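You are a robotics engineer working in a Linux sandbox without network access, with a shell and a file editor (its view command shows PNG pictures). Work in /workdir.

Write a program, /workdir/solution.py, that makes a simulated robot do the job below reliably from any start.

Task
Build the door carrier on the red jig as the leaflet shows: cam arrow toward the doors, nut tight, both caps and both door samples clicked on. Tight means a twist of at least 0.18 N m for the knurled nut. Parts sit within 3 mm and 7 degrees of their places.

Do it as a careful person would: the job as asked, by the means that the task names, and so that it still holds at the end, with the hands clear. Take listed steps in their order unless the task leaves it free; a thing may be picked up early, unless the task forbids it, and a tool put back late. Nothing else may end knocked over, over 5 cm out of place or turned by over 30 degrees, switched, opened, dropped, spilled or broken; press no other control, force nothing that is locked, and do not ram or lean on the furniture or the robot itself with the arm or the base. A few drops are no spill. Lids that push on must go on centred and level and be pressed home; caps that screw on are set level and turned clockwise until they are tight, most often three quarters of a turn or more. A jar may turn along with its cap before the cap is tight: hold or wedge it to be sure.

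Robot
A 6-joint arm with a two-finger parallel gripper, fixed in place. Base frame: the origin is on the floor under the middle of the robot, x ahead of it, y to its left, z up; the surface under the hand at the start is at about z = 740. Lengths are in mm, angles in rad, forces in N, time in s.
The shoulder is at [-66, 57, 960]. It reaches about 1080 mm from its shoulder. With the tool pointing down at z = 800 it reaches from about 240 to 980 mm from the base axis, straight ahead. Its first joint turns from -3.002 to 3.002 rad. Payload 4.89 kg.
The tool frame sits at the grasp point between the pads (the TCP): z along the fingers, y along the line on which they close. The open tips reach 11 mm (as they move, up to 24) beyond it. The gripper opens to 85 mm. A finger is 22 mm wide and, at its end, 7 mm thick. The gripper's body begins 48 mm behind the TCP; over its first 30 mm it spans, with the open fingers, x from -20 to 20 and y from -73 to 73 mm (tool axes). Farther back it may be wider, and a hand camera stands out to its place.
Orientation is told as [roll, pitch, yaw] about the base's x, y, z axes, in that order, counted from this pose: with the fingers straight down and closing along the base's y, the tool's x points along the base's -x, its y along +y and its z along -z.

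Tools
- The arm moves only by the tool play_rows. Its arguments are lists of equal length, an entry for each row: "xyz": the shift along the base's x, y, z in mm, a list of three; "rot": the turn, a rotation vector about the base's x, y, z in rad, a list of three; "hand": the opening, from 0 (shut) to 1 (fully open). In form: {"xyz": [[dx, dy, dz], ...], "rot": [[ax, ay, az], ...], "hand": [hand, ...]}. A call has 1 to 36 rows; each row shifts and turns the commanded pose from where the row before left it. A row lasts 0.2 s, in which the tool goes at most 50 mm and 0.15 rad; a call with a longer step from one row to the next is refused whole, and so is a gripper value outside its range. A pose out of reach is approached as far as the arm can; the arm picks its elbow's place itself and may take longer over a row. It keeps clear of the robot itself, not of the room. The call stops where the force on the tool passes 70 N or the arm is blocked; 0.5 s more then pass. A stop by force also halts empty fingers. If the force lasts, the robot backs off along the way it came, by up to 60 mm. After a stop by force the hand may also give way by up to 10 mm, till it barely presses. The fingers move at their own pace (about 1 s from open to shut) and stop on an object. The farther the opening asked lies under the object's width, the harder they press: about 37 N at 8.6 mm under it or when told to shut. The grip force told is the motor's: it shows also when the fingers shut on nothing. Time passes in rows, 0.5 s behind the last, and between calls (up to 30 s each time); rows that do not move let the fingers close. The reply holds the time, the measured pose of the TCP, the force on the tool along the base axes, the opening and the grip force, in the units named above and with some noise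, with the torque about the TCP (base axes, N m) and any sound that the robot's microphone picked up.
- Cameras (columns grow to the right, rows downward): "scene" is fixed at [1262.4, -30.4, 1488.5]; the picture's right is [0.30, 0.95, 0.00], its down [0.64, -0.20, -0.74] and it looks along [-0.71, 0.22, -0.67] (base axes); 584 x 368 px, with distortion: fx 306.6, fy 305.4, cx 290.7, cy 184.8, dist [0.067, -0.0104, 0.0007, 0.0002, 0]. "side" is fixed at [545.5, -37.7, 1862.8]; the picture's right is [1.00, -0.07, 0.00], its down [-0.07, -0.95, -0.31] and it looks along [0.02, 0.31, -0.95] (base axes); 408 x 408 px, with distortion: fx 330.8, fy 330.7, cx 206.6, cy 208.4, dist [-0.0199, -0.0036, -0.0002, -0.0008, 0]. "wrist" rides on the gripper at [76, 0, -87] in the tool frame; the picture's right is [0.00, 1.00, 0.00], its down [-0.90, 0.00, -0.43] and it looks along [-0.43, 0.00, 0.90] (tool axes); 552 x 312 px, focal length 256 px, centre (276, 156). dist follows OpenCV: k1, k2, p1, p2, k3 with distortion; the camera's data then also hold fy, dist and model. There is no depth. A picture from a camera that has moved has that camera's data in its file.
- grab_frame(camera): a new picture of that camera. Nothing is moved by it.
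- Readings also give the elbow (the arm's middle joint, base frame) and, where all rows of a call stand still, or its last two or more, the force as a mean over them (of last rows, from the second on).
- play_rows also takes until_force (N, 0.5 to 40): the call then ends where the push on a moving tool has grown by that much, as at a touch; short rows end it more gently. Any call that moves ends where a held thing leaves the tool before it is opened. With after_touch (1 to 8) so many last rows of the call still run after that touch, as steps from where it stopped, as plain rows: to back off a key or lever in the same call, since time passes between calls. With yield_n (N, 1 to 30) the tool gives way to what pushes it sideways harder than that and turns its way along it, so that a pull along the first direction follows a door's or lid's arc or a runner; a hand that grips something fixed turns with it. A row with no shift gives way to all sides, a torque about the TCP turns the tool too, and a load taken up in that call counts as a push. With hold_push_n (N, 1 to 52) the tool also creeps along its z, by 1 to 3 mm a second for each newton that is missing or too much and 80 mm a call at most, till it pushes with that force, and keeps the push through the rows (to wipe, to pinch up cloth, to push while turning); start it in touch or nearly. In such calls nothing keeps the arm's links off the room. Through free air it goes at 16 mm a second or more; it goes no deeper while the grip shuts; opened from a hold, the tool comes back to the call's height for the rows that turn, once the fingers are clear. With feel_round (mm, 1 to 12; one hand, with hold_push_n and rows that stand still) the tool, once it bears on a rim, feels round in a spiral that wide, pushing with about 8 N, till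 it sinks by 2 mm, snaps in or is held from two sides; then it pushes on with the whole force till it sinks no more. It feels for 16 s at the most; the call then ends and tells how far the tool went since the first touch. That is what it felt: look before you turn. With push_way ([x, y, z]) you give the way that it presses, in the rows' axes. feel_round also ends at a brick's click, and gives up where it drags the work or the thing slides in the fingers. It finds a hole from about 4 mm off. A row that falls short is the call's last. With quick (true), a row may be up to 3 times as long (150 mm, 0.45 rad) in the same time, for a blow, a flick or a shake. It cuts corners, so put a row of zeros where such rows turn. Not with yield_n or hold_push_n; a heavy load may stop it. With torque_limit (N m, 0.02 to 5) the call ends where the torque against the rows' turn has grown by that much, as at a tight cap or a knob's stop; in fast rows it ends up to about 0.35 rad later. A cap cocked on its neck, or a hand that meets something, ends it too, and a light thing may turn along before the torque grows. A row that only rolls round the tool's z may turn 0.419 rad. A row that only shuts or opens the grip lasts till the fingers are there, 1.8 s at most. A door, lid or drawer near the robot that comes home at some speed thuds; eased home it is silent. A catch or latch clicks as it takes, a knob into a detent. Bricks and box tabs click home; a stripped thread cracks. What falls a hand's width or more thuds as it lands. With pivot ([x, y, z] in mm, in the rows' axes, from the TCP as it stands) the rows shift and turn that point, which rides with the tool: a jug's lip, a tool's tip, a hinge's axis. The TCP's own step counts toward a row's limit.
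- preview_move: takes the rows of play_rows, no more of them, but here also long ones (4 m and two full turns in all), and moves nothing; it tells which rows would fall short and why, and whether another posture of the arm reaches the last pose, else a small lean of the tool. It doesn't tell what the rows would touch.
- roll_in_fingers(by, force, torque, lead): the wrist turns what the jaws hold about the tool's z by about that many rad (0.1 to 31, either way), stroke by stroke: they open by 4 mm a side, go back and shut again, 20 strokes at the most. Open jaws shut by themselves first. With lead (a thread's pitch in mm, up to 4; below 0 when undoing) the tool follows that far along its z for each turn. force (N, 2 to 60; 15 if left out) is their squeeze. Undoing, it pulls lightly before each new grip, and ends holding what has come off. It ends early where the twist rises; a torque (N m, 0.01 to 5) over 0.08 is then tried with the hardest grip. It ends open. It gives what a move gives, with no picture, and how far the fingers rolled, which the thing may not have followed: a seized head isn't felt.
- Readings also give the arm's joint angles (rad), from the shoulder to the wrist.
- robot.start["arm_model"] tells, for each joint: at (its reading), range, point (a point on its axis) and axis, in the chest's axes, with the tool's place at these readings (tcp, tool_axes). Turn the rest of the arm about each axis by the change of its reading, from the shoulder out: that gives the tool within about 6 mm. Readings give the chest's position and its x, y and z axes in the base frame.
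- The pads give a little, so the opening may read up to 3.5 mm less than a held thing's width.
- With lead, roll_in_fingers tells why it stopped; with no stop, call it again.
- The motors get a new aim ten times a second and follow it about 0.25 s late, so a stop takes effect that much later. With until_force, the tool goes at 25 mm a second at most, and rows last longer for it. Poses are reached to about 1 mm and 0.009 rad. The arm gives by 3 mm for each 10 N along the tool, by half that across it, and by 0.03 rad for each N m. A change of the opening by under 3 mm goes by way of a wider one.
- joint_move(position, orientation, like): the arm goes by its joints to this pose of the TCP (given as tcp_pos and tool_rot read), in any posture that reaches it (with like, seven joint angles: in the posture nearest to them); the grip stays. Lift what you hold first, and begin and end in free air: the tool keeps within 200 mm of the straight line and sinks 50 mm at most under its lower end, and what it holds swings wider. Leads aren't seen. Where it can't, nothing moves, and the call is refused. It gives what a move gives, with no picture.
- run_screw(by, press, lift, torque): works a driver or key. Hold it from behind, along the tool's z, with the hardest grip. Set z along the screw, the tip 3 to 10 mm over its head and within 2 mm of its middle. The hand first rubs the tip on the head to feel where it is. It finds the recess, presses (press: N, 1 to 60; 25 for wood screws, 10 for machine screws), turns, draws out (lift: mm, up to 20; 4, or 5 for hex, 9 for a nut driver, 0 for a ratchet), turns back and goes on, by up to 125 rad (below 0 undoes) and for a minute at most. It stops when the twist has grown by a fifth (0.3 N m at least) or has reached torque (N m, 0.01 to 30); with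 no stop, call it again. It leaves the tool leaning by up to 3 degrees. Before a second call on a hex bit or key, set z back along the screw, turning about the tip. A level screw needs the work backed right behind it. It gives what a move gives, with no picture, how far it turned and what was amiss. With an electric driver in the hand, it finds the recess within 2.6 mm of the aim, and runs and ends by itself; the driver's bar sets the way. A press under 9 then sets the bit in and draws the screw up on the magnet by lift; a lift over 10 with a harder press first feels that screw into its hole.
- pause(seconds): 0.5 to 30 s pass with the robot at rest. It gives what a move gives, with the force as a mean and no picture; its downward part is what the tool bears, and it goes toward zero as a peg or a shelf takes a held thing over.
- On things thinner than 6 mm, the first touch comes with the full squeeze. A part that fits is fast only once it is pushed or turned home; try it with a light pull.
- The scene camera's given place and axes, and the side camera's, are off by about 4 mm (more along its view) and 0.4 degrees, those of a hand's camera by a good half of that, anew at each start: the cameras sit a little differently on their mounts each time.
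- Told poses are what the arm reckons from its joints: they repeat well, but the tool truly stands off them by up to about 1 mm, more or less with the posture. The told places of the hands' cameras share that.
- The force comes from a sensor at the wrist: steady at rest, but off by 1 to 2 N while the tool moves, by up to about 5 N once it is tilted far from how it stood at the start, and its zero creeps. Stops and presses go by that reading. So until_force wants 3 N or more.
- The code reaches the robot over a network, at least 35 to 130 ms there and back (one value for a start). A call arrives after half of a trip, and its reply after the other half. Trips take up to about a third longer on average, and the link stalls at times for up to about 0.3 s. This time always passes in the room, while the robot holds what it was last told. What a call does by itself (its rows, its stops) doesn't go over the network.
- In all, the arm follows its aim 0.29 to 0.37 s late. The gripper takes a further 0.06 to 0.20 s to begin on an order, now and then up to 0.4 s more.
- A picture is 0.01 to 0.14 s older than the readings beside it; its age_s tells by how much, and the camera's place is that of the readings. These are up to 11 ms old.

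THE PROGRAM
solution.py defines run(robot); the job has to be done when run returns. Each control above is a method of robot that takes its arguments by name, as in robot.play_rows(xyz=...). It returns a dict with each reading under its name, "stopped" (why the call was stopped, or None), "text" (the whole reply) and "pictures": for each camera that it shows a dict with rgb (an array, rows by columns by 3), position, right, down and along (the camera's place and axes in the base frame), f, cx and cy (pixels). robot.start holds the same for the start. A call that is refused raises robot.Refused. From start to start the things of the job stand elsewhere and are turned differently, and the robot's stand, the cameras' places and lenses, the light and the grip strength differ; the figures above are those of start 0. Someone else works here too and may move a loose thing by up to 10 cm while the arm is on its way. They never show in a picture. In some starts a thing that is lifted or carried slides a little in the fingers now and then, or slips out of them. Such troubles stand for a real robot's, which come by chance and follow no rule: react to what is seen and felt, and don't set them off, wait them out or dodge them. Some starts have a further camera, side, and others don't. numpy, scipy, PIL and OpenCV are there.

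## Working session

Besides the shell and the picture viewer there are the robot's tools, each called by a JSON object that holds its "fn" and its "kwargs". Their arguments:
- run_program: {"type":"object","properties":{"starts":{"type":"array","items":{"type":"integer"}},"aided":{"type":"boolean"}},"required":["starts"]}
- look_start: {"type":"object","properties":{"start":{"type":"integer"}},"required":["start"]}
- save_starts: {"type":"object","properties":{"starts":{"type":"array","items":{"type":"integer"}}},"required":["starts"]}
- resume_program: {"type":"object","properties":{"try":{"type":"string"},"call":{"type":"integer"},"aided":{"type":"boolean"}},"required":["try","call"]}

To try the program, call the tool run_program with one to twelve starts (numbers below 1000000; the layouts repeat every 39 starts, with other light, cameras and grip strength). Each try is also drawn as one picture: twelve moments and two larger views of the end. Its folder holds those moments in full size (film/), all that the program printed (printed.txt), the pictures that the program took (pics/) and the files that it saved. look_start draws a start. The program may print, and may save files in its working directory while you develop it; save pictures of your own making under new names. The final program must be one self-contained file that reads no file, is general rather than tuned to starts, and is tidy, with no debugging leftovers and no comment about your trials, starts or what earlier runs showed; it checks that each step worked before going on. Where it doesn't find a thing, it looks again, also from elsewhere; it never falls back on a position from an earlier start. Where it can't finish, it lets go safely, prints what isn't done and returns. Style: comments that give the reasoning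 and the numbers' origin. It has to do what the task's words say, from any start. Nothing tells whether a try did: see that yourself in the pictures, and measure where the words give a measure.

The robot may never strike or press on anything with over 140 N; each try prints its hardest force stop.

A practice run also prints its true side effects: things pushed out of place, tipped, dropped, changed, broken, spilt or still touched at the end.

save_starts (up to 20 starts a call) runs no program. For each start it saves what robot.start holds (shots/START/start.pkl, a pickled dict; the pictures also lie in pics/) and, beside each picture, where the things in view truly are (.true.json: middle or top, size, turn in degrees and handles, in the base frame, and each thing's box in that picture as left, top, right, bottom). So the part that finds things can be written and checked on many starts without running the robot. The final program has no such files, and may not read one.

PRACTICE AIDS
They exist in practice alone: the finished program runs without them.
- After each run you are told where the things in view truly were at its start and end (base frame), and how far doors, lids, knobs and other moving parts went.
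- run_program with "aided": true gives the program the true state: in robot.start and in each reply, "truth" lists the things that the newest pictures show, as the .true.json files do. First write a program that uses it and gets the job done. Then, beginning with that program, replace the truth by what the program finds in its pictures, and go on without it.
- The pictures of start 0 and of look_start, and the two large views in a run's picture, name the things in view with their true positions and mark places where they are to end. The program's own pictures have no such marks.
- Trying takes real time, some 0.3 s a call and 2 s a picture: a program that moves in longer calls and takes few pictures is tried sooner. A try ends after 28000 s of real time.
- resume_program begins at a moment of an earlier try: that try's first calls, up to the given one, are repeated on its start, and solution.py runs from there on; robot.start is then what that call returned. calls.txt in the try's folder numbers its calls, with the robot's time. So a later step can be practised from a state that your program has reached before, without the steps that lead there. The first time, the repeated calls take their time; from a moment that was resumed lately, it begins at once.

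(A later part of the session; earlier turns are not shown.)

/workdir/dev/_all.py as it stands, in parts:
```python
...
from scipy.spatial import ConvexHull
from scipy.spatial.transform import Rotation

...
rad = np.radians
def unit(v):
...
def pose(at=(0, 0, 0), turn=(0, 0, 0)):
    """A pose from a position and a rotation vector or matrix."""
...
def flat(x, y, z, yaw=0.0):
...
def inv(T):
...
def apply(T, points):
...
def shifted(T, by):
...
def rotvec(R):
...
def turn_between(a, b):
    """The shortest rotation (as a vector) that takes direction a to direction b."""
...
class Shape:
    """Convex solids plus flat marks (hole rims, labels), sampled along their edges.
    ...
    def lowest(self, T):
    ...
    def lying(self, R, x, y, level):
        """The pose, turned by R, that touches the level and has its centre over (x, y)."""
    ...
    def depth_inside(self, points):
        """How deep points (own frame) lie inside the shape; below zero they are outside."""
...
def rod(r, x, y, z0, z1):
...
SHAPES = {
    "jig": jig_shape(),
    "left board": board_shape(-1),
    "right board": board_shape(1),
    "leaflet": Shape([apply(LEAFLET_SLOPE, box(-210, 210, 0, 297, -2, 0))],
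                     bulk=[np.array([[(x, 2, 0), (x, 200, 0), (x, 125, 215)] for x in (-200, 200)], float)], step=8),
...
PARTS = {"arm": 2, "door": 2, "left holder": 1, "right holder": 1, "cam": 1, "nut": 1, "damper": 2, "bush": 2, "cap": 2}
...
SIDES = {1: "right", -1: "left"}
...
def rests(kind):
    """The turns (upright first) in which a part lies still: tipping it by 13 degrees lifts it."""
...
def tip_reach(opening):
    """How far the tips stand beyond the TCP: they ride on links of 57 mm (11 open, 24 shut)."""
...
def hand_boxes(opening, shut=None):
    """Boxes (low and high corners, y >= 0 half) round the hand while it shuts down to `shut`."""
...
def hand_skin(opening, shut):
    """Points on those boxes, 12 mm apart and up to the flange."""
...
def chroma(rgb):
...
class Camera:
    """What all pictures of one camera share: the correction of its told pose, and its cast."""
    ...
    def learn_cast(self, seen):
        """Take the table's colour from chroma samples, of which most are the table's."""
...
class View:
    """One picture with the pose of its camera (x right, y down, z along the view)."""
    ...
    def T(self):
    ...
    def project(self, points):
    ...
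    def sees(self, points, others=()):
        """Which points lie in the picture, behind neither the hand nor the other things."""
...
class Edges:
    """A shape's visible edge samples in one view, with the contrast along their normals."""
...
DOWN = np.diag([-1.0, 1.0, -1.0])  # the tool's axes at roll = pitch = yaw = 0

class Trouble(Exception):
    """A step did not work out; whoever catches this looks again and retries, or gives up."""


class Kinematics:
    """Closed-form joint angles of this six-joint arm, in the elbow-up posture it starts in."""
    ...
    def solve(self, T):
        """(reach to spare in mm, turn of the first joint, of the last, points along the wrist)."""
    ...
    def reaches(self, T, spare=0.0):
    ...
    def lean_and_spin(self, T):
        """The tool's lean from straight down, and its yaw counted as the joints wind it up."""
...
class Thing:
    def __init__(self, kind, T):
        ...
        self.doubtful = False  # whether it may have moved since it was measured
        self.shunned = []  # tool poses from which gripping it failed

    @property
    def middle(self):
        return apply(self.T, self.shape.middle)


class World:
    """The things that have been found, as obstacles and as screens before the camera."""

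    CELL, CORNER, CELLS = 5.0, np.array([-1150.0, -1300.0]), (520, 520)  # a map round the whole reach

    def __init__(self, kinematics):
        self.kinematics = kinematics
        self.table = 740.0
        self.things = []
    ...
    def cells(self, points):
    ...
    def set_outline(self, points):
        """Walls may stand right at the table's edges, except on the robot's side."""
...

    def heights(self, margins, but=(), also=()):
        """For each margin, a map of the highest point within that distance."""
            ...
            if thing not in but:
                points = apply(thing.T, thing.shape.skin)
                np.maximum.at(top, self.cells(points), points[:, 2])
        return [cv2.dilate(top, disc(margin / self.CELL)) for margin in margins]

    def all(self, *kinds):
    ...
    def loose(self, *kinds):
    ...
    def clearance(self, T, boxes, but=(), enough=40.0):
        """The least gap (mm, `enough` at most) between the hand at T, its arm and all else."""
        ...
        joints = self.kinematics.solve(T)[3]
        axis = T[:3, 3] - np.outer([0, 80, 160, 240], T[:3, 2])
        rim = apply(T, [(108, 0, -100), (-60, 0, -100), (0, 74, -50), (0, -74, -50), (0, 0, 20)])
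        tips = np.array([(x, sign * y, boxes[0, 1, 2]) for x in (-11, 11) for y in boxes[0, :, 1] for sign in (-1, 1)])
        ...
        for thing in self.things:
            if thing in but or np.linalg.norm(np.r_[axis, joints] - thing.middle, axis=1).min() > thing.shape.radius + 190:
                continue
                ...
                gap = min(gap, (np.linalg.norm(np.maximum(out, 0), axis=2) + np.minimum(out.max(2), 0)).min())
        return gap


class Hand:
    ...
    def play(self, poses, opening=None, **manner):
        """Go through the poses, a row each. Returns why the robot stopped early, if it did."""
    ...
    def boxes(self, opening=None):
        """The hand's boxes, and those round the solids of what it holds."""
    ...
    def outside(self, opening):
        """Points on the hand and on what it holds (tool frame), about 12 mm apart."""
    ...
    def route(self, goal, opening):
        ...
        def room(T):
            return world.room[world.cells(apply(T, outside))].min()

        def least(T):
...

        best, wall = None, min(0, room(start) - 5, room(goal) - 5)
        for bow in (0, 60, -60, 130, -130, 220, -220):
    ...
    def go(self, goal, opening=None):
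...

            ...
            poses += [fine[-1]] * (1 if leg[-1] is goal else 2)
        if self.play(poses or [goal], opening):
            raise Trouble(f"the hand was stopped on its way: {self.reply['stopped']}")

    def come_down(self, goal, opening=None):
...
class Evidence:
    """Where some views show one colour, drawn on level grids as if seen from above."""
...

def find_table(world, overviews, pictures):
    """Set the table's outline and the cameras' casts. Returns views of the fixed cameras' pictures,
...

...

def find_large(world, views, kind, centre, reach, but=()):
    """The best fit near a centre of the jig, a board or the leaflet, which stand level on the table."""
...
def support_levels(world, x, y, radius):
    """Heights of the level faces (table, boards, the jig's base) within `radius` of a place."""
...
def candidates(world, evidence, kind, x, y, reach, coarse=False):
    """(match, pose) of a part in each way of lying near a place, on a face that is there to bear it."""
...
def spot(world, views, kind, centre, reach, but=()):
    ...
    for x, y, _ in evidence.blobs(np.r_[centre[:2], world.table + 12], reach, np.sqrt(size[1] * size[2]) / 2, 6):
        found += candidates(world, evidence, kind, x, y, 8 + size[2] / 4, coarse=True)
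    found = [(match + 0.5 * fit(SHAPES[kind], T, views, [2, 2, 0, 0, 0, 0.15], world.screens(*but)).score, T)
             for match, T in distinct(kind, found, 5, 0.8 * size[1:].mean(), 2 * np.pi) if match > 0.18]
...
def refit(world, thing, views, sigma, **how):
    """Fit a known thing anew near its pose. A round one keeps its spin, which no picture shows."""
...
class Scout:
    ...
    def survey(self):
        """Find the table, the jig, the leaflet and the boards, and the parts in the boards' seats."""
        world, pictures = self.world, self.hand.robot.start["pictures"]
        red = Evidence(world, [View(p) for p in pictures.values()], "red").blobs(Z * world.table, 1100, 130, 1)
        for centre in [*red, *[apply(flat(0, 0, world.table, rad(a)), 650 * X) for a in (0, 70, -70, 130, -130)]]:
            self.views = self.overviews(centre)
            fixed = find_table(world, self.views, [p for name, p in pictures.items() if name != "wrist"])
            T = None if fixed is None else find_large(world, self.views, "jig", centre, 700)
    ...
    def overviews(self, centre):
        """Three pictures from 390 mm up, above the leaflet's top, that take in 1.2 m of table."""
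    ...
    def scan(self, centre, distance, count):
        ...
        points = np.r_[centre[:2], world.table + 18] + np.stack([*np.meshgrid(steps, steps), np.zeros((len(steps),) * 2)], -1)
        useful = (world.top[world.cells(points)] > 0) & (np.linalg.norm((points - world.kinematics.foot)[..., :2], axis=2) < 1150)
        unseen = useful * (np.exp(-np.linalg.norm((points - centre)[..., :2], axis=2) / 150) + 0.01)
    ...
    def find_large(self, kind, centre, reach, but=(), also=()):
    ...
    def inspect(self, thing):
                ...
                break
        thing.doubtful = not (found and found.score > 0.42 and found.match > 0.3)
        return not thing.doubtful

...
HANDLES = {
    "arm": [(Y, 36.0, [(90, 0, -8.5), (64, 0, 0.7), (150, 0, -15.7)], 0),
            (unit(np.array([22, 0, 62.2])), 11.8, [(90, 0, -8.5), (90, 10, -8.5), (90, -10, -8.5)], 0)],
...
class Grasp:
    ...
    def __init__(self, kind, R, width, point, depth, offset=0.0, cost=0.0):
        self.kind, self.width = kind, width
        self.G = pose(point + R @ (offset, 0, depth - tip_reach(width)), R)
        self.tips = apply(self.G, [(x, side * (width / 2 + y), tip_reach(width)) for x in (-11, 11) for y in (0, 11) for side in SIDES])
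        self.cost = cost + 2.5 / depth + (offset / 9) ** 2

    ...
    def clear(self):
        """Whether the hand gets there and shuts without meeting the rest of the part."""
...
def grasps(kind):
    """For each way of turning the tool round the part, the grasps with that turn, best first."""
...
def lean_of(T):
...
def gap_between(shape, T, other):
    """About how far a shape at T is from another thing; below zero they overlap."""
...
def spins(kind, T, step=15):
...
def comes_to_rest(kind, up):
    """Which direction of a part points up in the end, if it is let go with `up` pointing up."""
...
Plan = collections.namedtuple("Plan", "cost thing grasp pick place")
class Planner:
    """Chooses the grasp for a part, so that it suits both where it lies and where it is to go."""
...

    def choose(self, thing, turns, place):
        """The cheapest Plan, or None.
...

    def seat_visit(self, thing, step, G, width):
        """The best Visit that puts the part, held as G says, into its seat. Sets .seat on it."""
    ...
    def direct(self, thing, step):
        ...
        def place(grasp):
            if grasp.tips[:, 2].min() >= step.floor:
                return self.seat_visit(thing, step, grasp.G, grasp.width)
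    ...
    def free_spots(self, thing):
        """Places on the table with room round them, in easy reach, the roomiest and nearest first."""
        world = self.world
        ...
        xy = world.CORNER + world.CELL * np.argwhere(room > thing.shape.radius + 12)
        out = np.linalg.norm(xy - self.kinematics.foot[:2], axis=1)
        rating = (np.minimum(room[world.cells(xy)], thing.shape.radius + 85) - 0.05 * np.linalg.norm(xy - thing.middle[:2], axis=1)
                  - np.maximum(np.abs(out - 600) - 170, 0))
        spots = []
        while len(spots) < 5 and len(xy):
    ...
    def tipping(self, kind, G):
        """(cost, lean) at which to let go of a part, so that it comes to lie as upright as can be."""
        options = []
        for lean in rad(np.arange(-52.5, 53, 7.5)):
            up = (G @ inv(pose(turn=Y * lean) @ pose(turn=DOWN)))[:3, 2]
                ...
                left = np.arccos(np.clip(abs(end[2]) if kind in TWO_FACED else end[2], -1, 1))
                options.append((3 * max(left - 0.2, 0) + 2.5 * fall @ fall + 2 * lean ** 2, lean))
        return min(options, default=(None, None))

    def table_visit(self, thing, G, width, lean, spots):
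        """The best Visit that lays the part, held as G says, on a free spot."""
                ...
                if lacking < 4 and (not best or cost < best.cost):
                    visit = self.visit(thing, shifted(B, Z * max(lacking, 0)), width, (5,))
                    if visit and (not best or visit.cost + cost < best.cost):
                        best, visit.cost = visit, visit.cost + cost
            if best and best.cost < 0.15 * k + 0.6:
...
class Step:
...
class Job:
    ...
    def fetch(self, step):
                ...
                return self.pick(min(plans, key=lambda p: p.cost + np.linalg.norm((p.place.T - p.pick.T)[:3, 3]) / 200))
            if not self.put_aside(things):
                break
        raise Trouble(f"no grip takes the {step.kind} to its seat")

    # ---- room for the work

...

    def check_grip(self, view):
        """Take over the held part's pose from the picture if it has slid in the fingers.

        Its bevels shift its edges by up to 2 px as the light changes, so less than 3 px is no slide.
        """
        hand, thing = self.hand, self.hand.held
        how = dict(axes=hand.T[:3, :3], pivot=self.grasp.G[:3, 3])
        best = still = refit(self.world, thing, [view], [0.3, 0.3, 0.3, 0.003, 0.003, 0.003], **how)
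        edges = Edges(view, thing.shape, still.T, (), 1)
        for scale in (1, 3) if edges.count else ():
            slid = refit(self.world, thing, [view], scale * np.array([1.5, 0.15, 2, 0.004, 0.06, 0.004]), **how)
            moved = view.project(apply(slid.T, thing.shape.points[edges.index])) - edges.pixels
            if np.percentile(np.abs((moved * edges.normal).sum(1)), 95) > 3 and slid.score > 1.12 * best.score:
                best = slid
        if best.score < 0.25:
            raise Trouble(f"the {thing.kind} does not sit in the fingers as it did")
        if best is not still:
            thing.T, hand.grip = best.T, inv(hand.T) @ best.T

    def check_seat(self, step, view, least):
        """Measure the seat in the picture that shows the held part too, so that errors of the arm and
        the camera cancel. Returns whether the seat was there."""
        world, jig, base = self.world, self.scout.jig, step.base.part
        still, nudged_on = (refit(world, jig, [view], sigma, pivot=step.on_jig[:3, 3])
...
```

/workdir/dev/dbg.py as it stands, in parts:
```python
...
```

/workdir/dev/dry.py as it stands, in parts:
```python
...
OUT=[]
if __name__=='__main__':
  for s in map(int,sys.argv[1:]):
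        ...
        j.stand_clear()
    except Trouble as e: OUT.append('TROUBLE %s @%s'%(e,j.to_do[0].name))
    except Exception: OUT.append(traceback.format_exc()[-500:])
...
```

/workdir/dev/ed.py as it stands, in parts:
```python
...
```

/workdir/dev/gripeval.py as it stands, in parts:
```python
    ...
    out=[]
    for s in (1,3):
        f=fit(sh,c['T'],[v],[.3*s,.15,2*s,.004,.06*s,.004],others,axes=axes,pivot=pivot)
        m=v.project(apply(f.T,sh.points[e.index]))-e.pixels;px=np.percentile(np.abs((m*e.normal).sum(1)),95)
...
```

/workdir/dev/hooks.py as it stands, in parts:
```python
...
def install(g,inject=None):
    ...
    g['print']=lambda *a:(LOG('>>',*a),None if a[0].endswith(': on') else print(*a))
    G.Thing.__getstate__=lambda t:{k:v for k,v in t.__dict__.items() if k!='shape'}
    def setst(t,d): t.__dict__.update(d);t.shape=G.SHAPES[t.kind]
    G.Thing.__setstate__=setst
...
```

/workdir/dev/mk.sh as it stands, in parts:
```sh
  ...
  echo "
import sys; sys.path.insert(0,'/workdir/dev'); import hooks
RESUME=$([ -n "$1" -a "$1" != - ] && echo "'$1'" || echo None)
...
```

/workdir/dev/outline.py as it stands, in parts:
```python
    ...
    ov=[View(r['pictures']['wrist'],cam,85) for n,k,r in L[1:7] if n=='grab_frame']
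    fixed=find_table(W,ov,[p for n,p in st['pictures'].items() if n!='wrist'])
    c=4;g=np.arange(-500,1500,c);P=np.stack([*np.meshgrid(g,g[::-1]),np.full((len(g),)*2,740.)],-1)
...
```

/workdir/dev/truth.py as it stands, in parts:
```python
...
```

```bash
cd /workdir; export OMP_NUM_THREADS=1 OPENBLAS_NUM_THREADS=1; sed -i "s/for s in (1,3):/for s in (1,2,4):/; s/f=fit(sh,c\['T'\],\[v\],\[.3\*s,.15,2\*s,.004,.06\*s,.004\]/f=fit(sh,shifted(c['T'],1.5*s*down),[v],[.5*s,.2,1.2*s,.004,.05*s,.004]/" dev/gripeval.py; python dev/gripeval.py
```

```text
start0 116 damper 0.50 [-1.2  1.6 -0.7] | 0.59 px 2.9 dz -1.9 rot 2.2 [-1.4  1.8  1.4] tilt 2
start0 223 left holder 0.29 [ 0.2 -1.1 -0.1] | 0.38 px 4.5 dz -2.9 rot 0.1 [0.1 0.9 2.8] tilt 90
start11 107 damper 0.42 [-0.3  0.4  0.4] | 0.67 px 4.8 dz 1.0 rot 2.6 [ 0.3 -0.2 -0.4] tilt 0
start11 130 damper 0.44 [ 0.6 -0.3  0.3] | 0.61 px 3.4 dz -0.2 rot 1.7 [ 1.3 -1.4  0.3] tilt 0
start11 194 bush 0.56 [-0.4 -0.4 -0.7] | 0.69 px 2.3 dz -3.1 rot 1.8 [-0.9 -1.6  2.4] tilt 4
start11 201 bush 0.55 [-0.5 -0.4 -0.5] | 0.66 px 2.3 dz -1.8 rot 5.1 [-0.7 -0.8  1.3] tilt 5
start11 297 cap 0.59 [-0.2 -0.6  0.6] | 0.67 px 1.8 dz -0.7 rot 3.1 [-1.  -1.4  1.4] tilt 0
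start11 359 door 0.55 [-3.2 -1.1 -3.4] | 0.83 px 7.7 dz -5.1 rot 4.8 [-0.9 -1.2  1.7] tilt 91
start13 103 damper 0.59 [-0.3  0.2  0.1] | 0.67 px 1.8 dz -1.5 rot 2.2 [-0.6  0.6  1.4] tilt 0
start13 248 left holder 0.45 [ 1.  -0.2  0.2] | 0.50 px 2.1 dz -1.1 rot 1.0 [ 1.1 -0.2  1.2] tilt 91
start13 265 cap 0.63 [ 0.9 -0.1  0. ] | 0.76 px 2.8 dz -1.8 rot 4.6 [-1.2 -0.2  1.8] tilt 0
start19 109 damper 0.49 [-2.6 -2.5 -3.1] | 0.64 px 1.8 dz -2.5 rot 2.3 [-1.3 -0.5 -0.8] tilt 2
start19 117 damper 0.49 [-2.6 -2.6 -3.9] | 0.61 px 3.3 dz -2.0 rot 0.4 [-1.1 -0.2 -1.8] tilt 2
start19 369 cap 0.54 [ 1.4  1.1 -0.2] | 0.70 px 2.5 dz 0.2 rot 3.4 [ 0.5  0.4 -0.4] tilt 0
start27 64 arm 0.69 [ 0.  -2.1  0.4] | 0.84 px 2.5 dz 0.0 rot 2.0 [ 0.2 -1.3  0.2] tilt 1
start27 83 arm 0.10 [-1.7 -0.  -7.8] | 0.84 px 10.9 dz -7.7 rot 2.8 [-1.3 -0.1 -0.3] tilt 2
start3 76 arm 0.26 [ 0.4 -1.3 -5.5] | 0.83 px 8.0 dz -4.8 rot 2.1 [ 0.5  0.1 -0.8] tilt 1
start3 163 nut 0.58 [ 1.4  1.1 -1.7] | 0.69 px 1.6 dz -1.7 rot 3.7 [0.6 0.4 0. ] tilt 3
start3 186 bush 0.47 [ 0.3  0.6 -2.3] | 0.76 px 2.1 dz -2.8 rot 3.0 [ 0.3 -0.   0.5] tilt 0
start3 356 door 0.42 [ 2.9 -0.3 -3.1] | 0.33 px 0.8 dz -0.9 rot 0.3 [ 3.8 -0.1 -2.2] tilt 90
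```

```bash
cd /workdir; export OMP_NUM_THREADS=1 OPENBLAS_NUM_THREADS=1; cat > /tmp/e1.py <<'E'
import sys;sys.path.insert(0,'/workdir/dev')
from ed import *
# --- outline
cut('e_find','def find_table(','def find_large(','''def find_table(world, overviews, start):
    """Set the table's outline and the cameras' casts. Returns views of the fixed cameras' first
    pictures, or None if the overviews show no table.

    In the hand camera's overviews the table is the bluest eighth. The fixed cameras learn its
    colour there and add what lies beyond the overviews, leaving out the robot's blue joints.
    """
    def table_in(views):
        points, plans = Evidence(world, views, "table").plans(np.r_[world.kinematics.foot[:2], world.table], 150, 10)
        return points, plans[:, 0].max(0) > 0.6

    def largest(patches):
        labels, _ = ndimage.label(ndimage.binary_opening(patches))
        return labels == 1 + np.bincount(labels.ravel(), minlength=2)[1:].argmax()

    seen = np.concatenate([chroma(v.rgb)[::3, ::3].reshape(-1, 2) for v in overviews])
    overviews[0].camera.learn_cast(seen[np.argsort(seen[:, 0] - seen[:, 1])[:len(seen) // 8]])
    points, table = table_in(overviews)
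    near_part, fixed = points[largest(table)], []
    if len(near_part) < 2000:  # under 0.2 square metres
        return None
    joint = Shape([], bulk=[rod(125, 0, 0, -100, 100)])
    for view in [View(picture) for name, picture in start["pictures"].items() if name != "wrist"]:
        view.screens = [(joint, pose(np.add(start["chest position"], at))) for at in start["arm_model"]["point"]]
        x, y = view.project(near_part[view.sees(near_part)]).astype(int).T
        if len(x) > 300:
            view.camera.learn_cast(chroma(view.rgb)[y, x])
            fixed.append(view)
            beyond = ~np.any([v.sees(points.reshape(-1, 3)) for v in overviews], axis=0).reshape(table.shape)
            table |= table_in([view])[1] & ndimage.binary_dilation(beyond, iterations=2)
    world.set_outline(points[largest(table)])
    return fixed


''')
sub('f_scout','''        world, pictures = self.world, self.hand.robot.start["pictures"]
        red = Evidence(world, [View(p) for p in pictures.values()], "red")''','''        world, start = self.world, self.hand.robot.start
        red = Evidence(world, [View(p) for p in start["pictures"].values()], "red")''')
sub('f_scout','find_table(world, self.views, [p for name, p in pictures.items() if name != "wrist"])','find_table(world, self.views, start)')
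# --- walls
sub('d_motion','''    def heights(self, margins''','''    def wall_near(self, points):
        """After a bump: if one of the hand's points is near the table's edge, a wall stands right there."""
        room = self.room[self.cells(points)]
        if room.min() < 90:
            i, j = self.cells(points[room.argmin()])
            apart = self.CELL * np.hypot(*(np.indices(self.CELLS) - np.reshape((i, j), (2, 1, 1))))
            self.room = self.room - (room.min() + 15) * np.exp(-(apart / 400) ** 2)

    def heights(self, margins''')
sub('d_motion','''            return world.room[world.cells(apply(T, outside))].min()
''','''            wrist = kinematics.solve(T)[3][:2]
            return min(world.room[world.cells(apply(T, outside))].min(), world.room[world.cells(wrist)].min() - 62)
''')
sub('d_motion','min(0, room(start) - 5, room(goal) - 5)','min(12, room(start) - 5, room(goal) - 5)')
sub('d_motion','''        if self.play(poses or [goal], opening):
''','''        if self.play(poses or [goal], opening):
            self.world.wall_near(apply(self.T, self.outside(self.opening)))
''')
# --- false likenesses
sub('f_scout','''        thing.doubtful = not (found and found.score > 0.42 and found.match > 0.3)
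''','''        # Shadows and print can pass for a part in one picture, but not from two sides.
        thing.doubtful = not (found and found.score > (0.42 if len(views) > 1 else 0.62) and found.match > 0.3)
''')
sub('e_find','''        found += candidates(world, evidence, kind, x, y, 8 + size[2] / 4, coarse=True)
''','''        if np.hypot(*(world.kinematics.foot[:2] - (x, y))) < FARTHEST:
            found += candidates(world, evidence, kind, x, y, 8 + size[2] / 4, coarse=True)
''')
sub('f_scout','axis=2) < 1150)','axis=2) < FARTHEST)')
sub('d_motion','''

class Trouble(''','''FARTHEST = 1090.0  # mm from the first joint at which a hand that leans by 60 degrees still grips


class Trouble(''')
sub('d_motion','yaw = 0\nFARTH','yaw = 0\nFARTH')
# --- slides
cut('i_job','    def check_grip(','    def check_seat(','''    def check_grip(self, view):
        """Take over the held part's pose from the picture if it has slid in the fingers.

        A slide lets it sink and turn about the line of closing, never rise or move sideways.
        Its bevels shift its edges by up to 2 px as the light changes, so less than 3 px is no slide.
        """
        hand, thing = self.hand, self.hand.held
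        how = dict(axes=hand.T[:3, :3], pivot=self.grasp.point)
        best = still = refit(self.world, thing, [view], [0.3, 0.3, 0.3, 0.003, 0.003, 0.003], **how)
        edges = Edges(view, thing.shape, still.T, (), 1)
        for scale in (1, 3) if edges.count else ():
            slid = refit(self.world, thing, [view], scale * np.array([1.2, 0.15, 2, 0.004, 0.06, 0.004]), **how)
            moved = view.project(apply(slid.T, thing.shape.points[edges.index])) - edges.pixels
            centre, gripped = (apply(slid.T, p) - apply(thing.T, p) for p in (thing.shape.centre, self.grasp.point))
            if (np.percentile(np.abs((moved * edges.normal).sum(1)), 95) > 3 and slid.score > 1.12 * best.score
                    and (centre[2] < -0.5 and np.hypot(*gripped[:2]) < 2 - centre[2] / 2 or slid.score > 1.8 * still.score)):
                best = slid
        if best.score < 0.25:
            raise Trouble(f"the {thing.kind} does not sit in the fingers as it did")
        if best is not still:
            thing.T, hand.grip = best.T, inv(hand.T) @ best.T

''')
sub('g_grasp','''        self.kind, self.width = kind, width
        self.G''','''        self.kind, self.width, self.point = kind, width, point
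        self.G''')
E
python /tmp/e1.py; sed -i "s/find_table(W,ov,\[p for n,p in st\['pictures'\].items() if n!='wrist'\])/find_table(W,ov,st)/" dev/outline.py; python dev/outline.py 019_start47 019_start27; python - <<'E'
import cv2
im=cv2.imread('/workdir/v/see.png');cv2.imwrite('/workdir/v/see.png',cv2.resize(im,None,fx=.7,fy=.7,interpolation=cv2.INTER_AREA))
E
```

```text
(no output)
```

View /workdir/v/see.png

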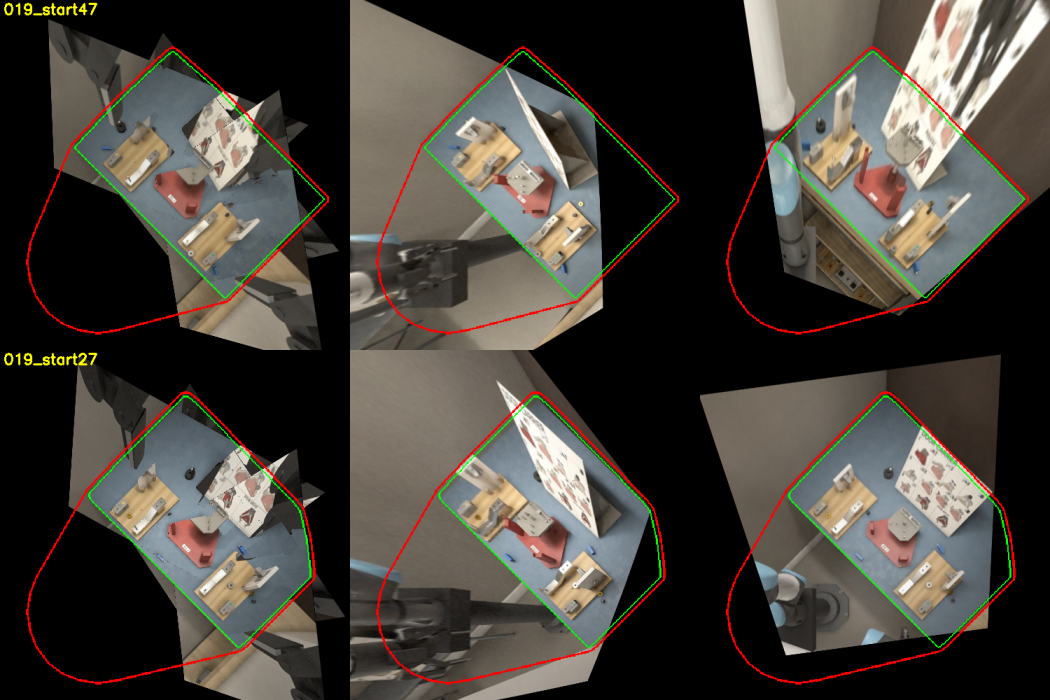

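```bash
cd /workdir; export OMP_NUM_THREADS=1 OPENBLAS_NUM_THREADS=1; cat > /tmp/w.py <<'E'
import sys;sys.path.insert(0,'/workdir/dev')
import lib
from aid import *
L=load('/workdir/runs/019_start47');st=L[0][2]
W=World(Kinematics(st));cam=Camera()
ov=[View(r['pictures']['wrist'],cam,85) for n,k,r in L[1:7] if n=='grab_frame']
find_table(W,ov,st)
for n,k,r in L:
    if 'force on the tool' in (r.get('stopped') or ''):
        T=pose(r["tcp_pos"], Rotation.from_euler("xyz", r["tool_rot"]).as_matrix() @ DOWN)
        p=hand_skin(85,85);t=W.top[W.cells(apply(T,p))];print(t.min(),p[t.argmin()],W.top[W.cells(W.kinematics.solve(T)[3][:2])]-62)
E
python /tmp/w.py
```

```text
-35.0 [-11.    56.5    4.57] [ 64.   102.98]
-35.0 [-16.    74.5  -25.43] [50.   88.98]
-31.984499 [-11.    56.5    4.57] [18.98 60.98]
-35.0 [-16.    74.5  -25.43] [15. 57.]
-35.0 [-60.    16.67 -76.  ] [ 8.   53.98]
-38.984497 [-60.  25. -76.] [ 8.   53.98]
-38.984497 [-60.  25. -76.] [ 8.   53.98]
-35.968998 [-16.    74.5  -25.43] [15.   60.98]
```

```bash
cd /workdir; export OMP_NUM_THREADS=1 OPENBLAS_NUM_THREADS=1; cat > /tmp/e2.py <<'E'
import sys;sys.path.insert(0,'/workdir/dev')
from ed import *
sub('g_grasp','''[(90, 0, -8.5), (64, 0, 0.7), (150, 0, -15.7)], 0),''','''[(90, 0, -8.5), (64, 0, 0.7), (125, 0, -15.7), (150, 0, -15.7), (36, 0, 6.2), (10, 0, 6.2)], 0),''')
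cut('g_grasp','    def choose(','    def seat_visit(','''    def choose(self, thing, turns, place, thorough=False):
        """The cheapest Plan, or None. If a quick search finds none, a thorough one follows.

        turns(G): the cost of ending with the tool turned so in the part's frame, None if it can't.
        place(grasp): the Visit at the far end, or None.
        """
        spin_step, most_turns, most_tries = (5, 1500, 16) if thorough else (15, 260, 3)
        floor = max(thing.shape.lowest(thing.T), self.world.table)
        now = self.kinematics.lean_and_spin(self.hand.aim)[3]
        options, placed = [], {}
        around = [t for t in self.world.things if t is not thing and gap_between(thing.shape, thing.T, t) < 40]

        def fingers_fit(T, grasp):
            points = apply(T, grasp.fingers)
            return (points[:, 2].min() > floor + 1
                    and all(t.shape.depth_inside(apply(inv(t.T), points)).max() < -0.5 for t in around))

        for group in grasps(thing.kind):
            ends = [(T, T @ group[0].G) for T in spins(thing.kind, thing.T, spin_step)]
            ends = [(T, A) for T, A in ends if lean_of(A) < rad(64) and self.kinematics.reaches(A, -8 - thing.shape.radius / 2)]
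            far_cost = turns(group[0].G) if ends else None
            for T, A in ends if far_cost is not None else ():
                cost = far_cost + 2.2 * lean_of(A) ** 2 + 0.08 * abs(self.kinematics.lean_and_spin(A)[3] - now)
                cost += 3 * any(np.linalg.norm(rotvec(A @ inv(B))) < rad(20) for B in thing.shunned)
                options.append((cost, T, group))
        best = None
        for cost, T, group in sorted(options, key=lambda o: o[0])[:most_turns]:
            tried = 0
            for grasp in group:
                if tried == most_tries or best and cost + grasp.cost > best.cost:
                    break
                if (placed.get(grasp, True) is None or not fingers_fit(T, grasp) or not grasp.clear
                        or not self.kinematics.reaches(T @ grasp.G, 2)):
                    continue
                if grasp not in placed:
                    placed[grasp] = place(grasp)
                if placed[grasp]:
                    tried += 1
                    pick = self.visit(thing, T @ grasp.G, grasp.width, (6.5, 3.5, 2.5)[:2 + thorough])
                    if pick and (not best or cost + grasp.cost + pick.cost + placed[grasp].cost < best.cost):
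                        best = Plan(cost + grasp.cost + pick.cost + placed[grasp].cost, thing, grasp, pick, placed[grasp])
        return best if best or thorough else self.choose(thing, turns, place, True)

''')
sub('g_grasp','''        self.tips = apply(self.G, [(x, side * (width / 2 + y), tip_reach(width)) for x in (-11, 11) for y in (0, 11) for side in SIDES])
''','''        self.fingers = apply(self.G, [(x, side * (width / 2 + y), tip_reach(width) - up) for x in (-11, 0, 11)
                                      for y, up in ((0, 0), (10, 0), (16.5, 6)) for side in SIDES])  # tips and shoulders
''')
sub('g_grasp','grasp.tips[:, 2].min() >= step.floor','grasp.fingers[:, 2].min() >= step.floor')
sub('g_grasp','''        """Places on the table with room round them, in easy reach, the roomiest and nearest first."""''','''        """Other places on the table, roomy, in easy reach and away from the walls, the best first."""''')
sub('g_grasp','''        out = np.linalg.norm(xy - self.kinematics.foot[:2], axis=1)
        rating = (np.minimum(room[world.cells(xy)], thing.shape.radius + 85) - 0.05 * np.linalg.norm(xy - thing.middle[:2], axis=1)
                  - np.maximum(np.abs(out - 600) - 170, 0))
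''','''        out, away = (np.linalg.norm(xy - place[:2], axis=1) for place in (self.kinematics.foot, thing.middle))
        rating = (np.minimum(room[world.cells(xy)], thing.shape.radius + 85) - 0.05 * away - 40 * (away < 50)
                  - np.maximum(np.abs(out - 600) - 170, 0) - 0.3 * np.maximum(170 - world.room[world.cells(xy)], 0))
''')
sub('g_grasp','''    def table_visit(''','''    def lies_handy(self, thing, T):
        """Whether a part let go at T, should it end on its side, can be gripped again from its own top."""
        up = T[:3, :3] @ comes_to_rest(thing.kind, tuple(T[2, :3].round(3)))
        top = apply(pose(turn=turn_between(up, Z)), T[:3, 2])
        leaning = flat(*apply(T, thing.shape.centre), np.arctan2(-top[1], -top[0])) @ pose(turn=-Y * rad(45))
        tools = [leaning @ pose(Z * (thing.shape.radius / 2 + 28), DOWN) @ flat(0, 0, 0, spin) for spin in (0, np.pi)]
        return abs(top[2]) > 0.8 or any(
            self.kinematics.reaches(A, 25) and self.world.clearance(A, hand_boxes(60), [thing], 4) > 3 for A in tools)

    def table_visit(''')
sub('g_grasp','''                    visit = self.visit(thing, shifted(B, Z * max(lacking, 0)), width, (5,))
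''','''                    visit = self.visit(thing, shifted(B, Z * max(lacking, 0)), width, (5,))
                    cost += 3 * (visit is None or not self.lies_handy(thing, B @ inv(G)))
''')
sub('i_job','''            if not self.put_aside(things):
                break
        raise''','''            if not self.put_aside(things):
                break
        for thing in self.world.loose(step.kind):
            thing.doubtful = True
        raise''')
E
python /tmp/e2.py; cat > /tmp/t.py <<'E'
import sys,time;sys.path.insert(0,'/workdir/dev')
from dbg import *
run,ck,last,kind=sys.argv[1],int(sys.argv[2]),int(sys.argv[3]),sys.argv[4]
class Done(Exception): pass
def fetch(j,step):
    if hooks.S.robot.n>=last: raise Done
    return f(j,step)
f=Job.fetch;Job.fetch=fetch
_c=Planner.choose
try: state(run,ck,last)
except Done: pass
j=hooks.S.job;W=j.world;P=j.planner;t=W.loose(kind)[0]
def show(n,p): print(n,p and (round(p.cost,2),p.thing.kind,np.degrees([lean_of(p.pick.T),lean_of(p.place.T)]),p.grasp.width,p.grasp.G[:3,3],p.pick.opening,p.place.T[:3,3]),'%.0f s'%time.process_time())
show('',None);show('direct',P.direct(t,j.to_do[0]));show('table',P.by_way_of_table(t))
if kind=='nut':
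    b=P.blockers(t);print([x.kind for x in b]);show('blocker',P.by_way_of_table(b[0]));W.things.remove(b[0]);show('direct',P.direct(t,j.to_do[0]))
E
python /tmp/t.py 019_start7 189 189 nut & python /tmp/t.py 019_start27 107 107 damper; wait
```

```text
 None 1 s
direct None 2 s
table (np.float64(5.42), 'damper', array([0., 0.]), 18.0, array([ 4.  , 19.32,  9.  ]), 25.0, array([551.78, 588.31, 766.22])) 4 s
 None 1 s
direct None 9 s
table None 31 s
['door']
blocker (np.float64(2.75), 'door', array([45. , 22.5]), 17.8, array([-57.13,  -8.9 ,  98.13]), 30.8, array([685.21, 765.03, 875.45])) 62 s
direct (np.float64(7.71), 'nut', array([45.  , 45.08]), 33.0, array([ 5.18,  0.  , 26.49]), 46.0, array([765.48, 489.65, 891.35])) 62 s
```

```bash
cd /workdir; export OMP_NUM_THREADS=1 OPENBLAS_NUM_THREADS=1; cat > /tmp/e3.py <<'E'
import sys;sys.path.insert(0,'/workdir/dev')
from ed import *
sub('g_grasp','''        """(cost, lean) at which to let go of a part, so that it comes to lie as upright as can be."""
        options = []
''','''        """(cost, lean) at which to let go of a part, so that it comes to lie as upright as can be."""
        options, heavy = [], 2.5 * max(1, SHAPES[kind].radius / 30) ** 2  # a large part falls harder
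''')
sub('g_grasp','2.5 * fall @ fall','heavy * fall @ fall')
E
python /tmp/e3.py; cat > dev/drop.py <<'E'
"""drop.py seed n: dropped parts in the dry harness"""
from dry import *
import dry,signal
def case(seed):
    rng=np.random.default_rng(seed);s=int(rng.integers(39));k=int(rng.integers(14));r,j=setup(s);W=j.world
    for t in W.things: t.doubtful=False
    sh=j.planner.push(j.steps[-1:])
    for st in j.steps[:k]:
        t=min(W.loose(st.kind),key=lambda t:np.linalg.norm(t.middle-st.seat()[:3,3]));t.T=st.seat();t.built=True;st.part=t
    st=j.steps[k];t=min(W.loose(st.kind),key=lambda t:np.linalg.norm(t.middle-st.seat()[:3,3]));a,b=t.middle,st.seat()[:3,3]
    for o in W.loose(st.kind):
        if o is not t: o.built=True
    R=rests(t.kind);ri=0 if rng.random()<.3 else int(rng.integers(len(R)))
    for _ in range(300):
        x,y,_=a+rng.random()*(b-a)+rng.normal(size=3)*40
        lv=support_levels(W,x,y,t.shape.radius/2)[-1];T=t.shape.lying(flat(0,0,0,rng.random()*7)@R[ri],x,y,lv+.3)
        if W.top[W.cells(T[:3,3])]>30 and all(gap_between(t.shape,T,o)>0 and gap_between(o.shape,o.T,Thing(t.kind,T))>0 for o in W.things if o is not t and np.linalg.norm(o.middle-T[:3,3])<o.shape.radius+200): break
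    t.T=shifted(T,-.3*Z);t.level=True
    r.T=j.hand.T=j.hand.aim=shifted(pose(a,DOWN),Z*(1000-a[2]))
    while not W.kinematics.reaches(r.T): r.T=j.hand.T=j.hand.aim=shifted(r.T,-20*unit(r.T[:3,3]*(1,1,0)))
    return r,j,st,t,'%d L%d %s up%s'%(seed,s,st.name,R[ri][2,:3].round(1))
if __name__=='__main__':
  for seed in (range(int(sys.argv[1]),int(sys.argv[2])) if len(sys.argv)==3 and int(sys.argv[2])>int(sys.argv[1])+1 and 0 else eval(sys.argv[1])):
    OUT.clear();t0=time.time();r,j,st,t,name=case(seed)
    try: j.put_on(st)
    except Trouble as e: OUT.append('TROUBLE %s'%e)
    except Exception: OUT.append(traceback.format_exc()[-500:])
    print(name,'; '.join(OUT[:9]),OUT[-1] if len(OUT)>9 else '',r.worst or '','| cpu%d'%(time.time()-t0),flush=True)
E
python - <<'E'
import sys;sys.path.insert(0,'dev')
from lib import *
for k in PARTS: print(k,[r[2,:3].round(2).tolist() for r in rests(k)])
E
(timeout 560 python dev/drop.py "range(0,40)" > /tmp/drop0.txt 2>&1 &); timeout 560 python dev/drop.py "range(40,80)" > /tmp/drop1.txt 2>&1; sleep 5; cat /tmp/drop0.txt /tmp/drop1.txt | cut -c1-220
```

```text
arm [[0.0, 0.0, 1.0], [0.12, 0.0, -0.99], [-1.0, 0.0, 0.0], [0.0, 1.0, 0.0], [0.0, -1.0, 0.0]]
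door [[0.0, 0.0, 1.0], [0.0, 0.92, -0.4], [0.0, -0.86, 0.52], [0.0, 0.0, -1.0], [0.68, -0.73, 0.0], [-0.68, -0.73, 0.0], [0.0, 1.0, 0.0]]
left holder [[0.0, 0.0, 1.0], [0.0, 1.0, 0.0], [0.0, -1.0, 0.0], [0.0, 0.0, -1.0], [1.0, 0.0, 0.0], [-1.0, 0.0, 0.0]]
right holder [[0.0, 0.0, 1.0], [0.0, 1.0, 0.0], [0.0, -1.0, 0.0], [0.0, 0.0, -1.0], [1.0, 0.0, 0.0], [-1.0, 0.0, 0.0]]
cam [[0.0, 0.0, 1.0], [-0.65, -0.76, 0.0], [-0.65, 0.76, 0.0], [1.0, 0.08, 0.0], [0.0, 0.0, -1.0]]
nut [[0.0, 0.0, 1.0], [-0.88, 0.47, 0.0]]
damper [[0.0, 0.0, 1.0], [0.0, 1.0, 0.0], [1.0, 0.0, 0.0], [0.0, 0.0, -1.0], [0.0, -1.0, 0.0]]
bush [[0.0, 0.0, 1.0], [-1.0, 0.1, 0.0]]
cap [[0.0, 0.0, 1.0], [0.63, 0.77, 0.0], [0.0, 0.0, -1.0]]
0 L33 right holder up[0. 0. 1.]    | cpu1
1 L18 left bush up[0. 0. 1.] TROUBLE no grip takes the bush to its seat   | cpu155
2 L32 left damper up[0. 0. 1.]    | cpu1
3 L31 left arm up[0. 0. 1.]    | cpu4
4 L28 left door up[0. 1. 0.] door 5.6 l0/0; >table t90; door 4.5 l45/45; >table t0   | cpu5
5 L26 left cap up[0.6 0.8 0. ] cap 5.4 l16/7; >table t90; cap 2.8 l30/30; >table t1   | cpu69
6 L17 left bush up[-1.   0.1  0. ] bush 2.6 l30/30; >table t1   | cpu1
7 L36 right holder up[ 0.  0. -1.] right holder 9.1 l0/0; >table t180; right holder 9.2 l0/0; >table t180; right holder 9.2 l0/0; >table t180; right holder 9.2 l0/0; >table t180; right holder 9.2 l0/0 TROUBLE no grip tak
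8 L28 cam up[0. 0. 1.] TROUBLE no grip takes the cam to its seat   | cpu68
9 L16 right door up[0. 0. 1.] PUSH 75 l0 left 0.0; PUSH 75 l0 left 0.0; door 1.8 l15/15; >table t0   | cpu2
10 L30 left door up[0. 0. 1.]    | cpu0
11 L5 left arm up[-1.  0.  0.] PUSH 45 l0 left 0.0; arm 4.6 l60/30   | cpu134
12 L23 left damper up[0. 0. 1.]    | cpu0
13 L34 right door up[0. 0. 1.] PUSH 90 l10 left 0.0; PUSH 105 l10 left 0.0; door 4.8 l45/45   | cpu1
40 L21 right cap up[0.6 0.8 0. ] cap 3.9 l30/30; >table t1   | cpu5
41 L25 left door up[ 0.7 -0.7  0. ] door 5.4 l61/45   | cpu1
42 L3 right cap up[0.6 0.8 0. ] cap 3.0 l16/45; >table t1   | cpu2
43 L19 left holder up[0. 0. 1.] PUSH 30 l0 left 0.0   | cpu1
44 L26 left arm up[0. 0. 1.] TROUBLE no grip takes the arm to its seat   | cpu109
45 L36 right holder up[ 0.  0. -1.] right holder 10.4 l45/37; >table t89; right holder 4.8 l1/0; >table t90; right holder 2.7 l45/30; >table t1  {'lay_downright holder': np.float64(-1.0)} | cpu12
46 L19 right door up[0. 0. 1.] PUSH 30 l0 left 0.0   | cpu0
47 L3 right cap up[0.6 0.8 0. ] cap 3.0 l16/45; >table t1   | cpu2
48 L5 nut up[-0.9  0.5  0. ] PUSH 45 l0 left 0.0; nut 2.8 l32/30; >table t1   | cpu10
```

```bash
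cd /workdir; export OMP_NUM_THREADS=1 OPENBLAS_NUM_THREADS=1; cat > /tmp/p.py <<'E'
import sys;sys.path.insert(0,'/workdir/dev')
from drop import *
import cProfile,pstats
for seed in map(int,sys.argv[1:]):
    r,j,st,t,name=case(seed);W=j.world;P=j.planner
    print(name,t.middle,'top',W.top[W.cells(t.middle)],'out',np.linalg.norm((t.middle-W.kinematics.foot)[:2]),[(o.kind,round(gap_between(t.shape,t.T,o)),apply(inv(o.T),t.middle).round()) for o in W.things if o is not t and gap_between(t.shape,t.T,o)<50])
    pr=cProfile.Profile();pr.enable();p=P.direct(t,st);q=P.by_way_of_table(t);pr.disable();print(p and p.cost,q and q.cost)
    if seed in(1,7): pstats.Stats(pr).sort_stats('cumtime').print_stats(14)
E
(python /tmp/p.py 1 8 > /tmp/a.txt &) ; python /tmp/p.py 7 44 | grep -v '^$' | cut -c1-250; sleep 20; grep -v '^$' /tmp/a.txt | cut -c1-250
```

```text
7 L36 right holder up[ 0.  0. -1.] [806.34 101.78 765.5 ] top 95.0 out 753.1473239983648 [('right board', 0, array([  40., -133.,   26.]))]
None 7.017212982816152
         740582 function calls (740329 primitive calls) in 0.825 seconds
   Ordered by: cumulative time
   List reduced from 205 to 14 due to restriction <14>
   ncalls  tottime  percall  cumtime  percall filename:lineno(function)
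      3/2    0.002    0.001    0.655    0.328 /workdir/dev/_all.py:1673(choose)
        1    0.000    0.000    0.455    0.455 /workdir/dev/_all.py:1798(by_way_of_table)
        1    0.000    0.000    0.370    0.370 /workdir/dev/_all.py:1728(direct)
        1    0.001    0.001    0.348    0.348 /workdir/dev/_all.py:1592(grasps)
     4487    0.005    0.000    0.339    0.000 {built-in method builtins.sorted}
     8736    0.008    0.000    0.333    0.000 /workdir/dev/_all.py:1601(<genexpr>)
     8640    0.088    0.000    0.321    0.000 /workdir/dev/_all.py:1576(__init__)
        1    0.002    0.002    0.170    0.170 /workdir/dev/_all.py:1740(free_spots)
       16    0.000    0.000    0.167    0.010 /workdir/dev/_all.py:1805(<lambda>)
       16    0.000    0.000    0.167    0.010 /workdir/dev/_all.py:1801(<lambda>)
       16    0.006    0.000    0.167    0.010 /workdir/dev/_all.py:1756(tipping)
        1    0.000    0.000    0.157    0.157 /workdir/dev/_all.py:811(heights)
        9    0.001    0.000    0.152    0.017 /workdir/dev/_all.py:165(skin)
44 L26 left arm up[0. 0. 1.] [426.53 516.1  780.1 ] top 270.0 out 633.1310569252829 [('jig', 0, array([-53., -74.,  40.])), ('arm', 39, array([-25., -90., -60.])), ('left board', 38, array([266.,  42.,  41.]))]
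None None
```

```bash
sleep 45; grep -v '^$' /tmp/a.txt | cut -c1-250
```

```text
(no output)
```

```bash
sleep 100; grep -v '^$' /tmp/a.txt | cut -c1-250; ps aux | grep "[p]ython" | head
```

```text
(no output)
```

```bash
cd /workdir; pkill -f /tmp/p.py; export OMP_NUM_THREADS=1 OPENBLAS_NUM_THREADS=1; cat > /tmp/e4.py <<'E'
import sys;sys.path.insert(0,'/workdir/dev')
from ed import *
cut('g_grasp','        def fingers_fit(T, grasp):','        for group in grasps(thing.kind):\n            ends','''        def fitting(T, group):
            """Those grasps whose fingers keep off the ground and the neighbours."""
            points = apply(T, np.concatenate([grasp.fingers for grasp in group]))
            free = points[:, 2] > floor + 1
            for other in around:
                free[free] = other.shape.depth_inside(apply(inv(other.T), points[free])) < -0.5
            return itertools.compress(group, free.reshape(len(group), -1).all(1))

''')
cut('g_grasp','            tried = 0\n','        return best if best or thorough','''            if best and cost + group[0].cost > best.cost:
                continue
            tried, hopeless = 0, []
            for grasp in fitting(T, group):
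                A = T @ grasp.G
                if tried == most_tries or best and cost + grasp.cost > best.cost:
                    break
                if (placed.get(grasp, True) is None or tuple(grasp.point) in hopeless or not grasp.clear
                        or not self.kinematics.reaches(A, 2)):
                    continue
                gap = self.world.clearance(A, hand_boxes(grasp.width + 2 * margins[-1], grasp.width), [thing], 1)
                if gap < -10:  # more than another depth or offset would gain
                    hopeless.append(tuple(grasp.point))
                if gap > 0.5 and grasp not in placed:
                    placed[grasp] = place(grasp)
                tried += placed.get(grasp, True) is not None
                pick = gap > 0.5 and placed[grasp] and self.visit(thing, A, grasp.width, margins)
                if pick and (not best or cost + grasp.cost + pick.cost + placed[grasp].cost < best.cost):
                    best = Plan(cost + grasp.cost + pick.cost + placed[grasp].cost, thing, grasp, pick, placed[grasp])
''')
sub('g_grasp','''        spin_step, most_turns, most_tries = (5, 1500, 16) if thorough else (15, 260, 3)
''','''        spin_step, most_turns, most_tries, margins = (5, 1500, 12, (6.5, 3.5, 2.5)) if thorough else (15, 260, 4, (6.5, 3.5))
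''')
sub('g_grasp','options.append((3 * max(left','options.append((6 * max(left')
cut('d_motion','            points = apply(thing.T, thing.shape.skin)\n            points = points[points[:, 2] > lowest','        return gap','''            points = thing.skin
            points = points[:np.searchsorted(-points[:, 2], gap - lowest)]
            if not len(points):
                continue
            if points[0, 2] > joints[:, 2].min() - 62 - gap:  # the wrist's bodies are 62 mm round
                gap = min(gap, cdist(joints, points).min() - 62)
            if np.linalg.norm(T[:3, 3] - thing.middle) < thing.shape.radius + 60:  # corners slip between skin points
                gap = min(gap, -thing.shape.depth_inside(apply(inv(thing.T) @ T, tips)).max())
            local = T[:3, :3].T @ (points - T[:3, 3]).T
            local[1] = np.abs(local[1])
            for axis in (1, 0, 2):
                local = local[:, np.abs(local[axis] - bounds[:, axis].mean()) < np.ptp(bounds[:, axis]) / 2 + enough]
            if local.size:
                out = np.abs(local[:, None] - centre.T[..., None]) - half.T[..., None]
                gap = min(gap, (np.sqrt((np.maximum(out, 0) ** 2).sum(0)) + np.minimum(out.max(0), 0)).min())
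''')
sub('d_motion','''        axis = T[:3, 3] - np.outer([0, 80, 160, 240], T[:3, 2])
''','''        spine = np.r_[T[:3, 3] - np.outer([0, 80, 160, 240], T[:3, 2]), joints]
        bounds = np.array([boxes[:, 0].min(0), boxes[:, 1].max(0)])
''')
sub('d_motion','np.linalg.norm(np.r_[axis, joints] - thing.middle, axis=1)','np.linalg.norm(spine - thing.middle, axis=1)')
sub('d_motion','''        return apply(self.T, self.shape.middle)

''','''        return apply(self.T, self.shape.middle)

    @property
    def skin(self):
        """The shape's skin where the thing stands, the highest point first."""
        if self._skin_pose is not self.T:
            points = apply(self.T, self.shape.skin)
            self._skin_pose, self._skin = self.T, points[np.argsort(-points[:, 2])]
        return self._skin

''')
sub('d_motion','''from which gripping it failed
''','''from which gripping it failed
        self._skin_pose = self._skin = None
''')
sub('d_motion','''                points = apply(thing.T, thing.shape.skin)
                np.maximum.at(top, self.cells(points), points[:, 2])''','''                np.maximum.at(top, self.cells(thing.skin), thing.skin[:, 2])''')
sub('a_geometry','from scipy.spatial.transform','from scipy.spatial.distance import cdist\nfrom scipy.spatial.transform')
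E
python /tmp/e4.py; sed -i "s/if k!='shape'}/if k not in('shape','_skin','_skin_pose')}/; s/def setst(t,d): t.__dict__.update(d);/def setst(t,d): t.__dict__.update(d);t._skin_pose=None;/" dev/hooks.py; timeout 400 python /tmp/p.py 1 8 | grep -v '^$' | cut -c1-250
```

```text
1 L18 left bush up[0. 0. 1.] [723.67 496.81 754.75] top 315.0 out 829.2454987654469 [('jig', 0, array([ 71., -28.,  15.]))]
None None
         7833903 function calls (7833893 primitive calls) in 18.285 seconds
   Ordered by: cumulative time
   List reduced from 216 to 14 due to restriction <14>
   ncalls  tottime  percall  cumtime  percall filename:lineno(function)
      4/2    0.131    0.033   18.244    9.122 /workdir/dev/_all.py:1684(choose)
     3320    4.378    0.001   13.569    0.004 /workdir/dev/_all.py:850(clearance)
        1    0.000    0.000    9.503    9.503 /workdir/dev/_all.py:1817(by_way_of_table)
        1    0.000    0.000    8.782    8.782 /workdir/dev/_all.py:1747(direct)
   752116    7.063    0.000    7.063    0.000 {method 'reduce' of 'numpy.ufunc' objects}
    33969    0.019    0.000    3.562    0.000 {method 'max' of 'numpy.ndarray' objects}
    13172    0.848    0.000    2.490    0.000 /workdir/dev/_all.py:231(depth_inside)
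    12810    0.515    0.000    2.126    0.000 /workdir/dev/_all.py:723(solve)
     2284    0.141    0.000    2.100    0.001 /workdir/dev/_all.py:1696(fitting)
   279359    0.113    0.000    1.742    0.000 {method 'min' of 'numpy.ndarray' objects}
    19126    0.013    0.000    1.473    0.000 {method 'sum' of 'numpy.ndarray' objects}
8 L28 cam up[0. 0. 1.] [ 721.46 -180.92  756.9 ] top 290.0 out 685.7044438176014 [('jig', 0, array([-59., -69.,  17.]))]
None None
```

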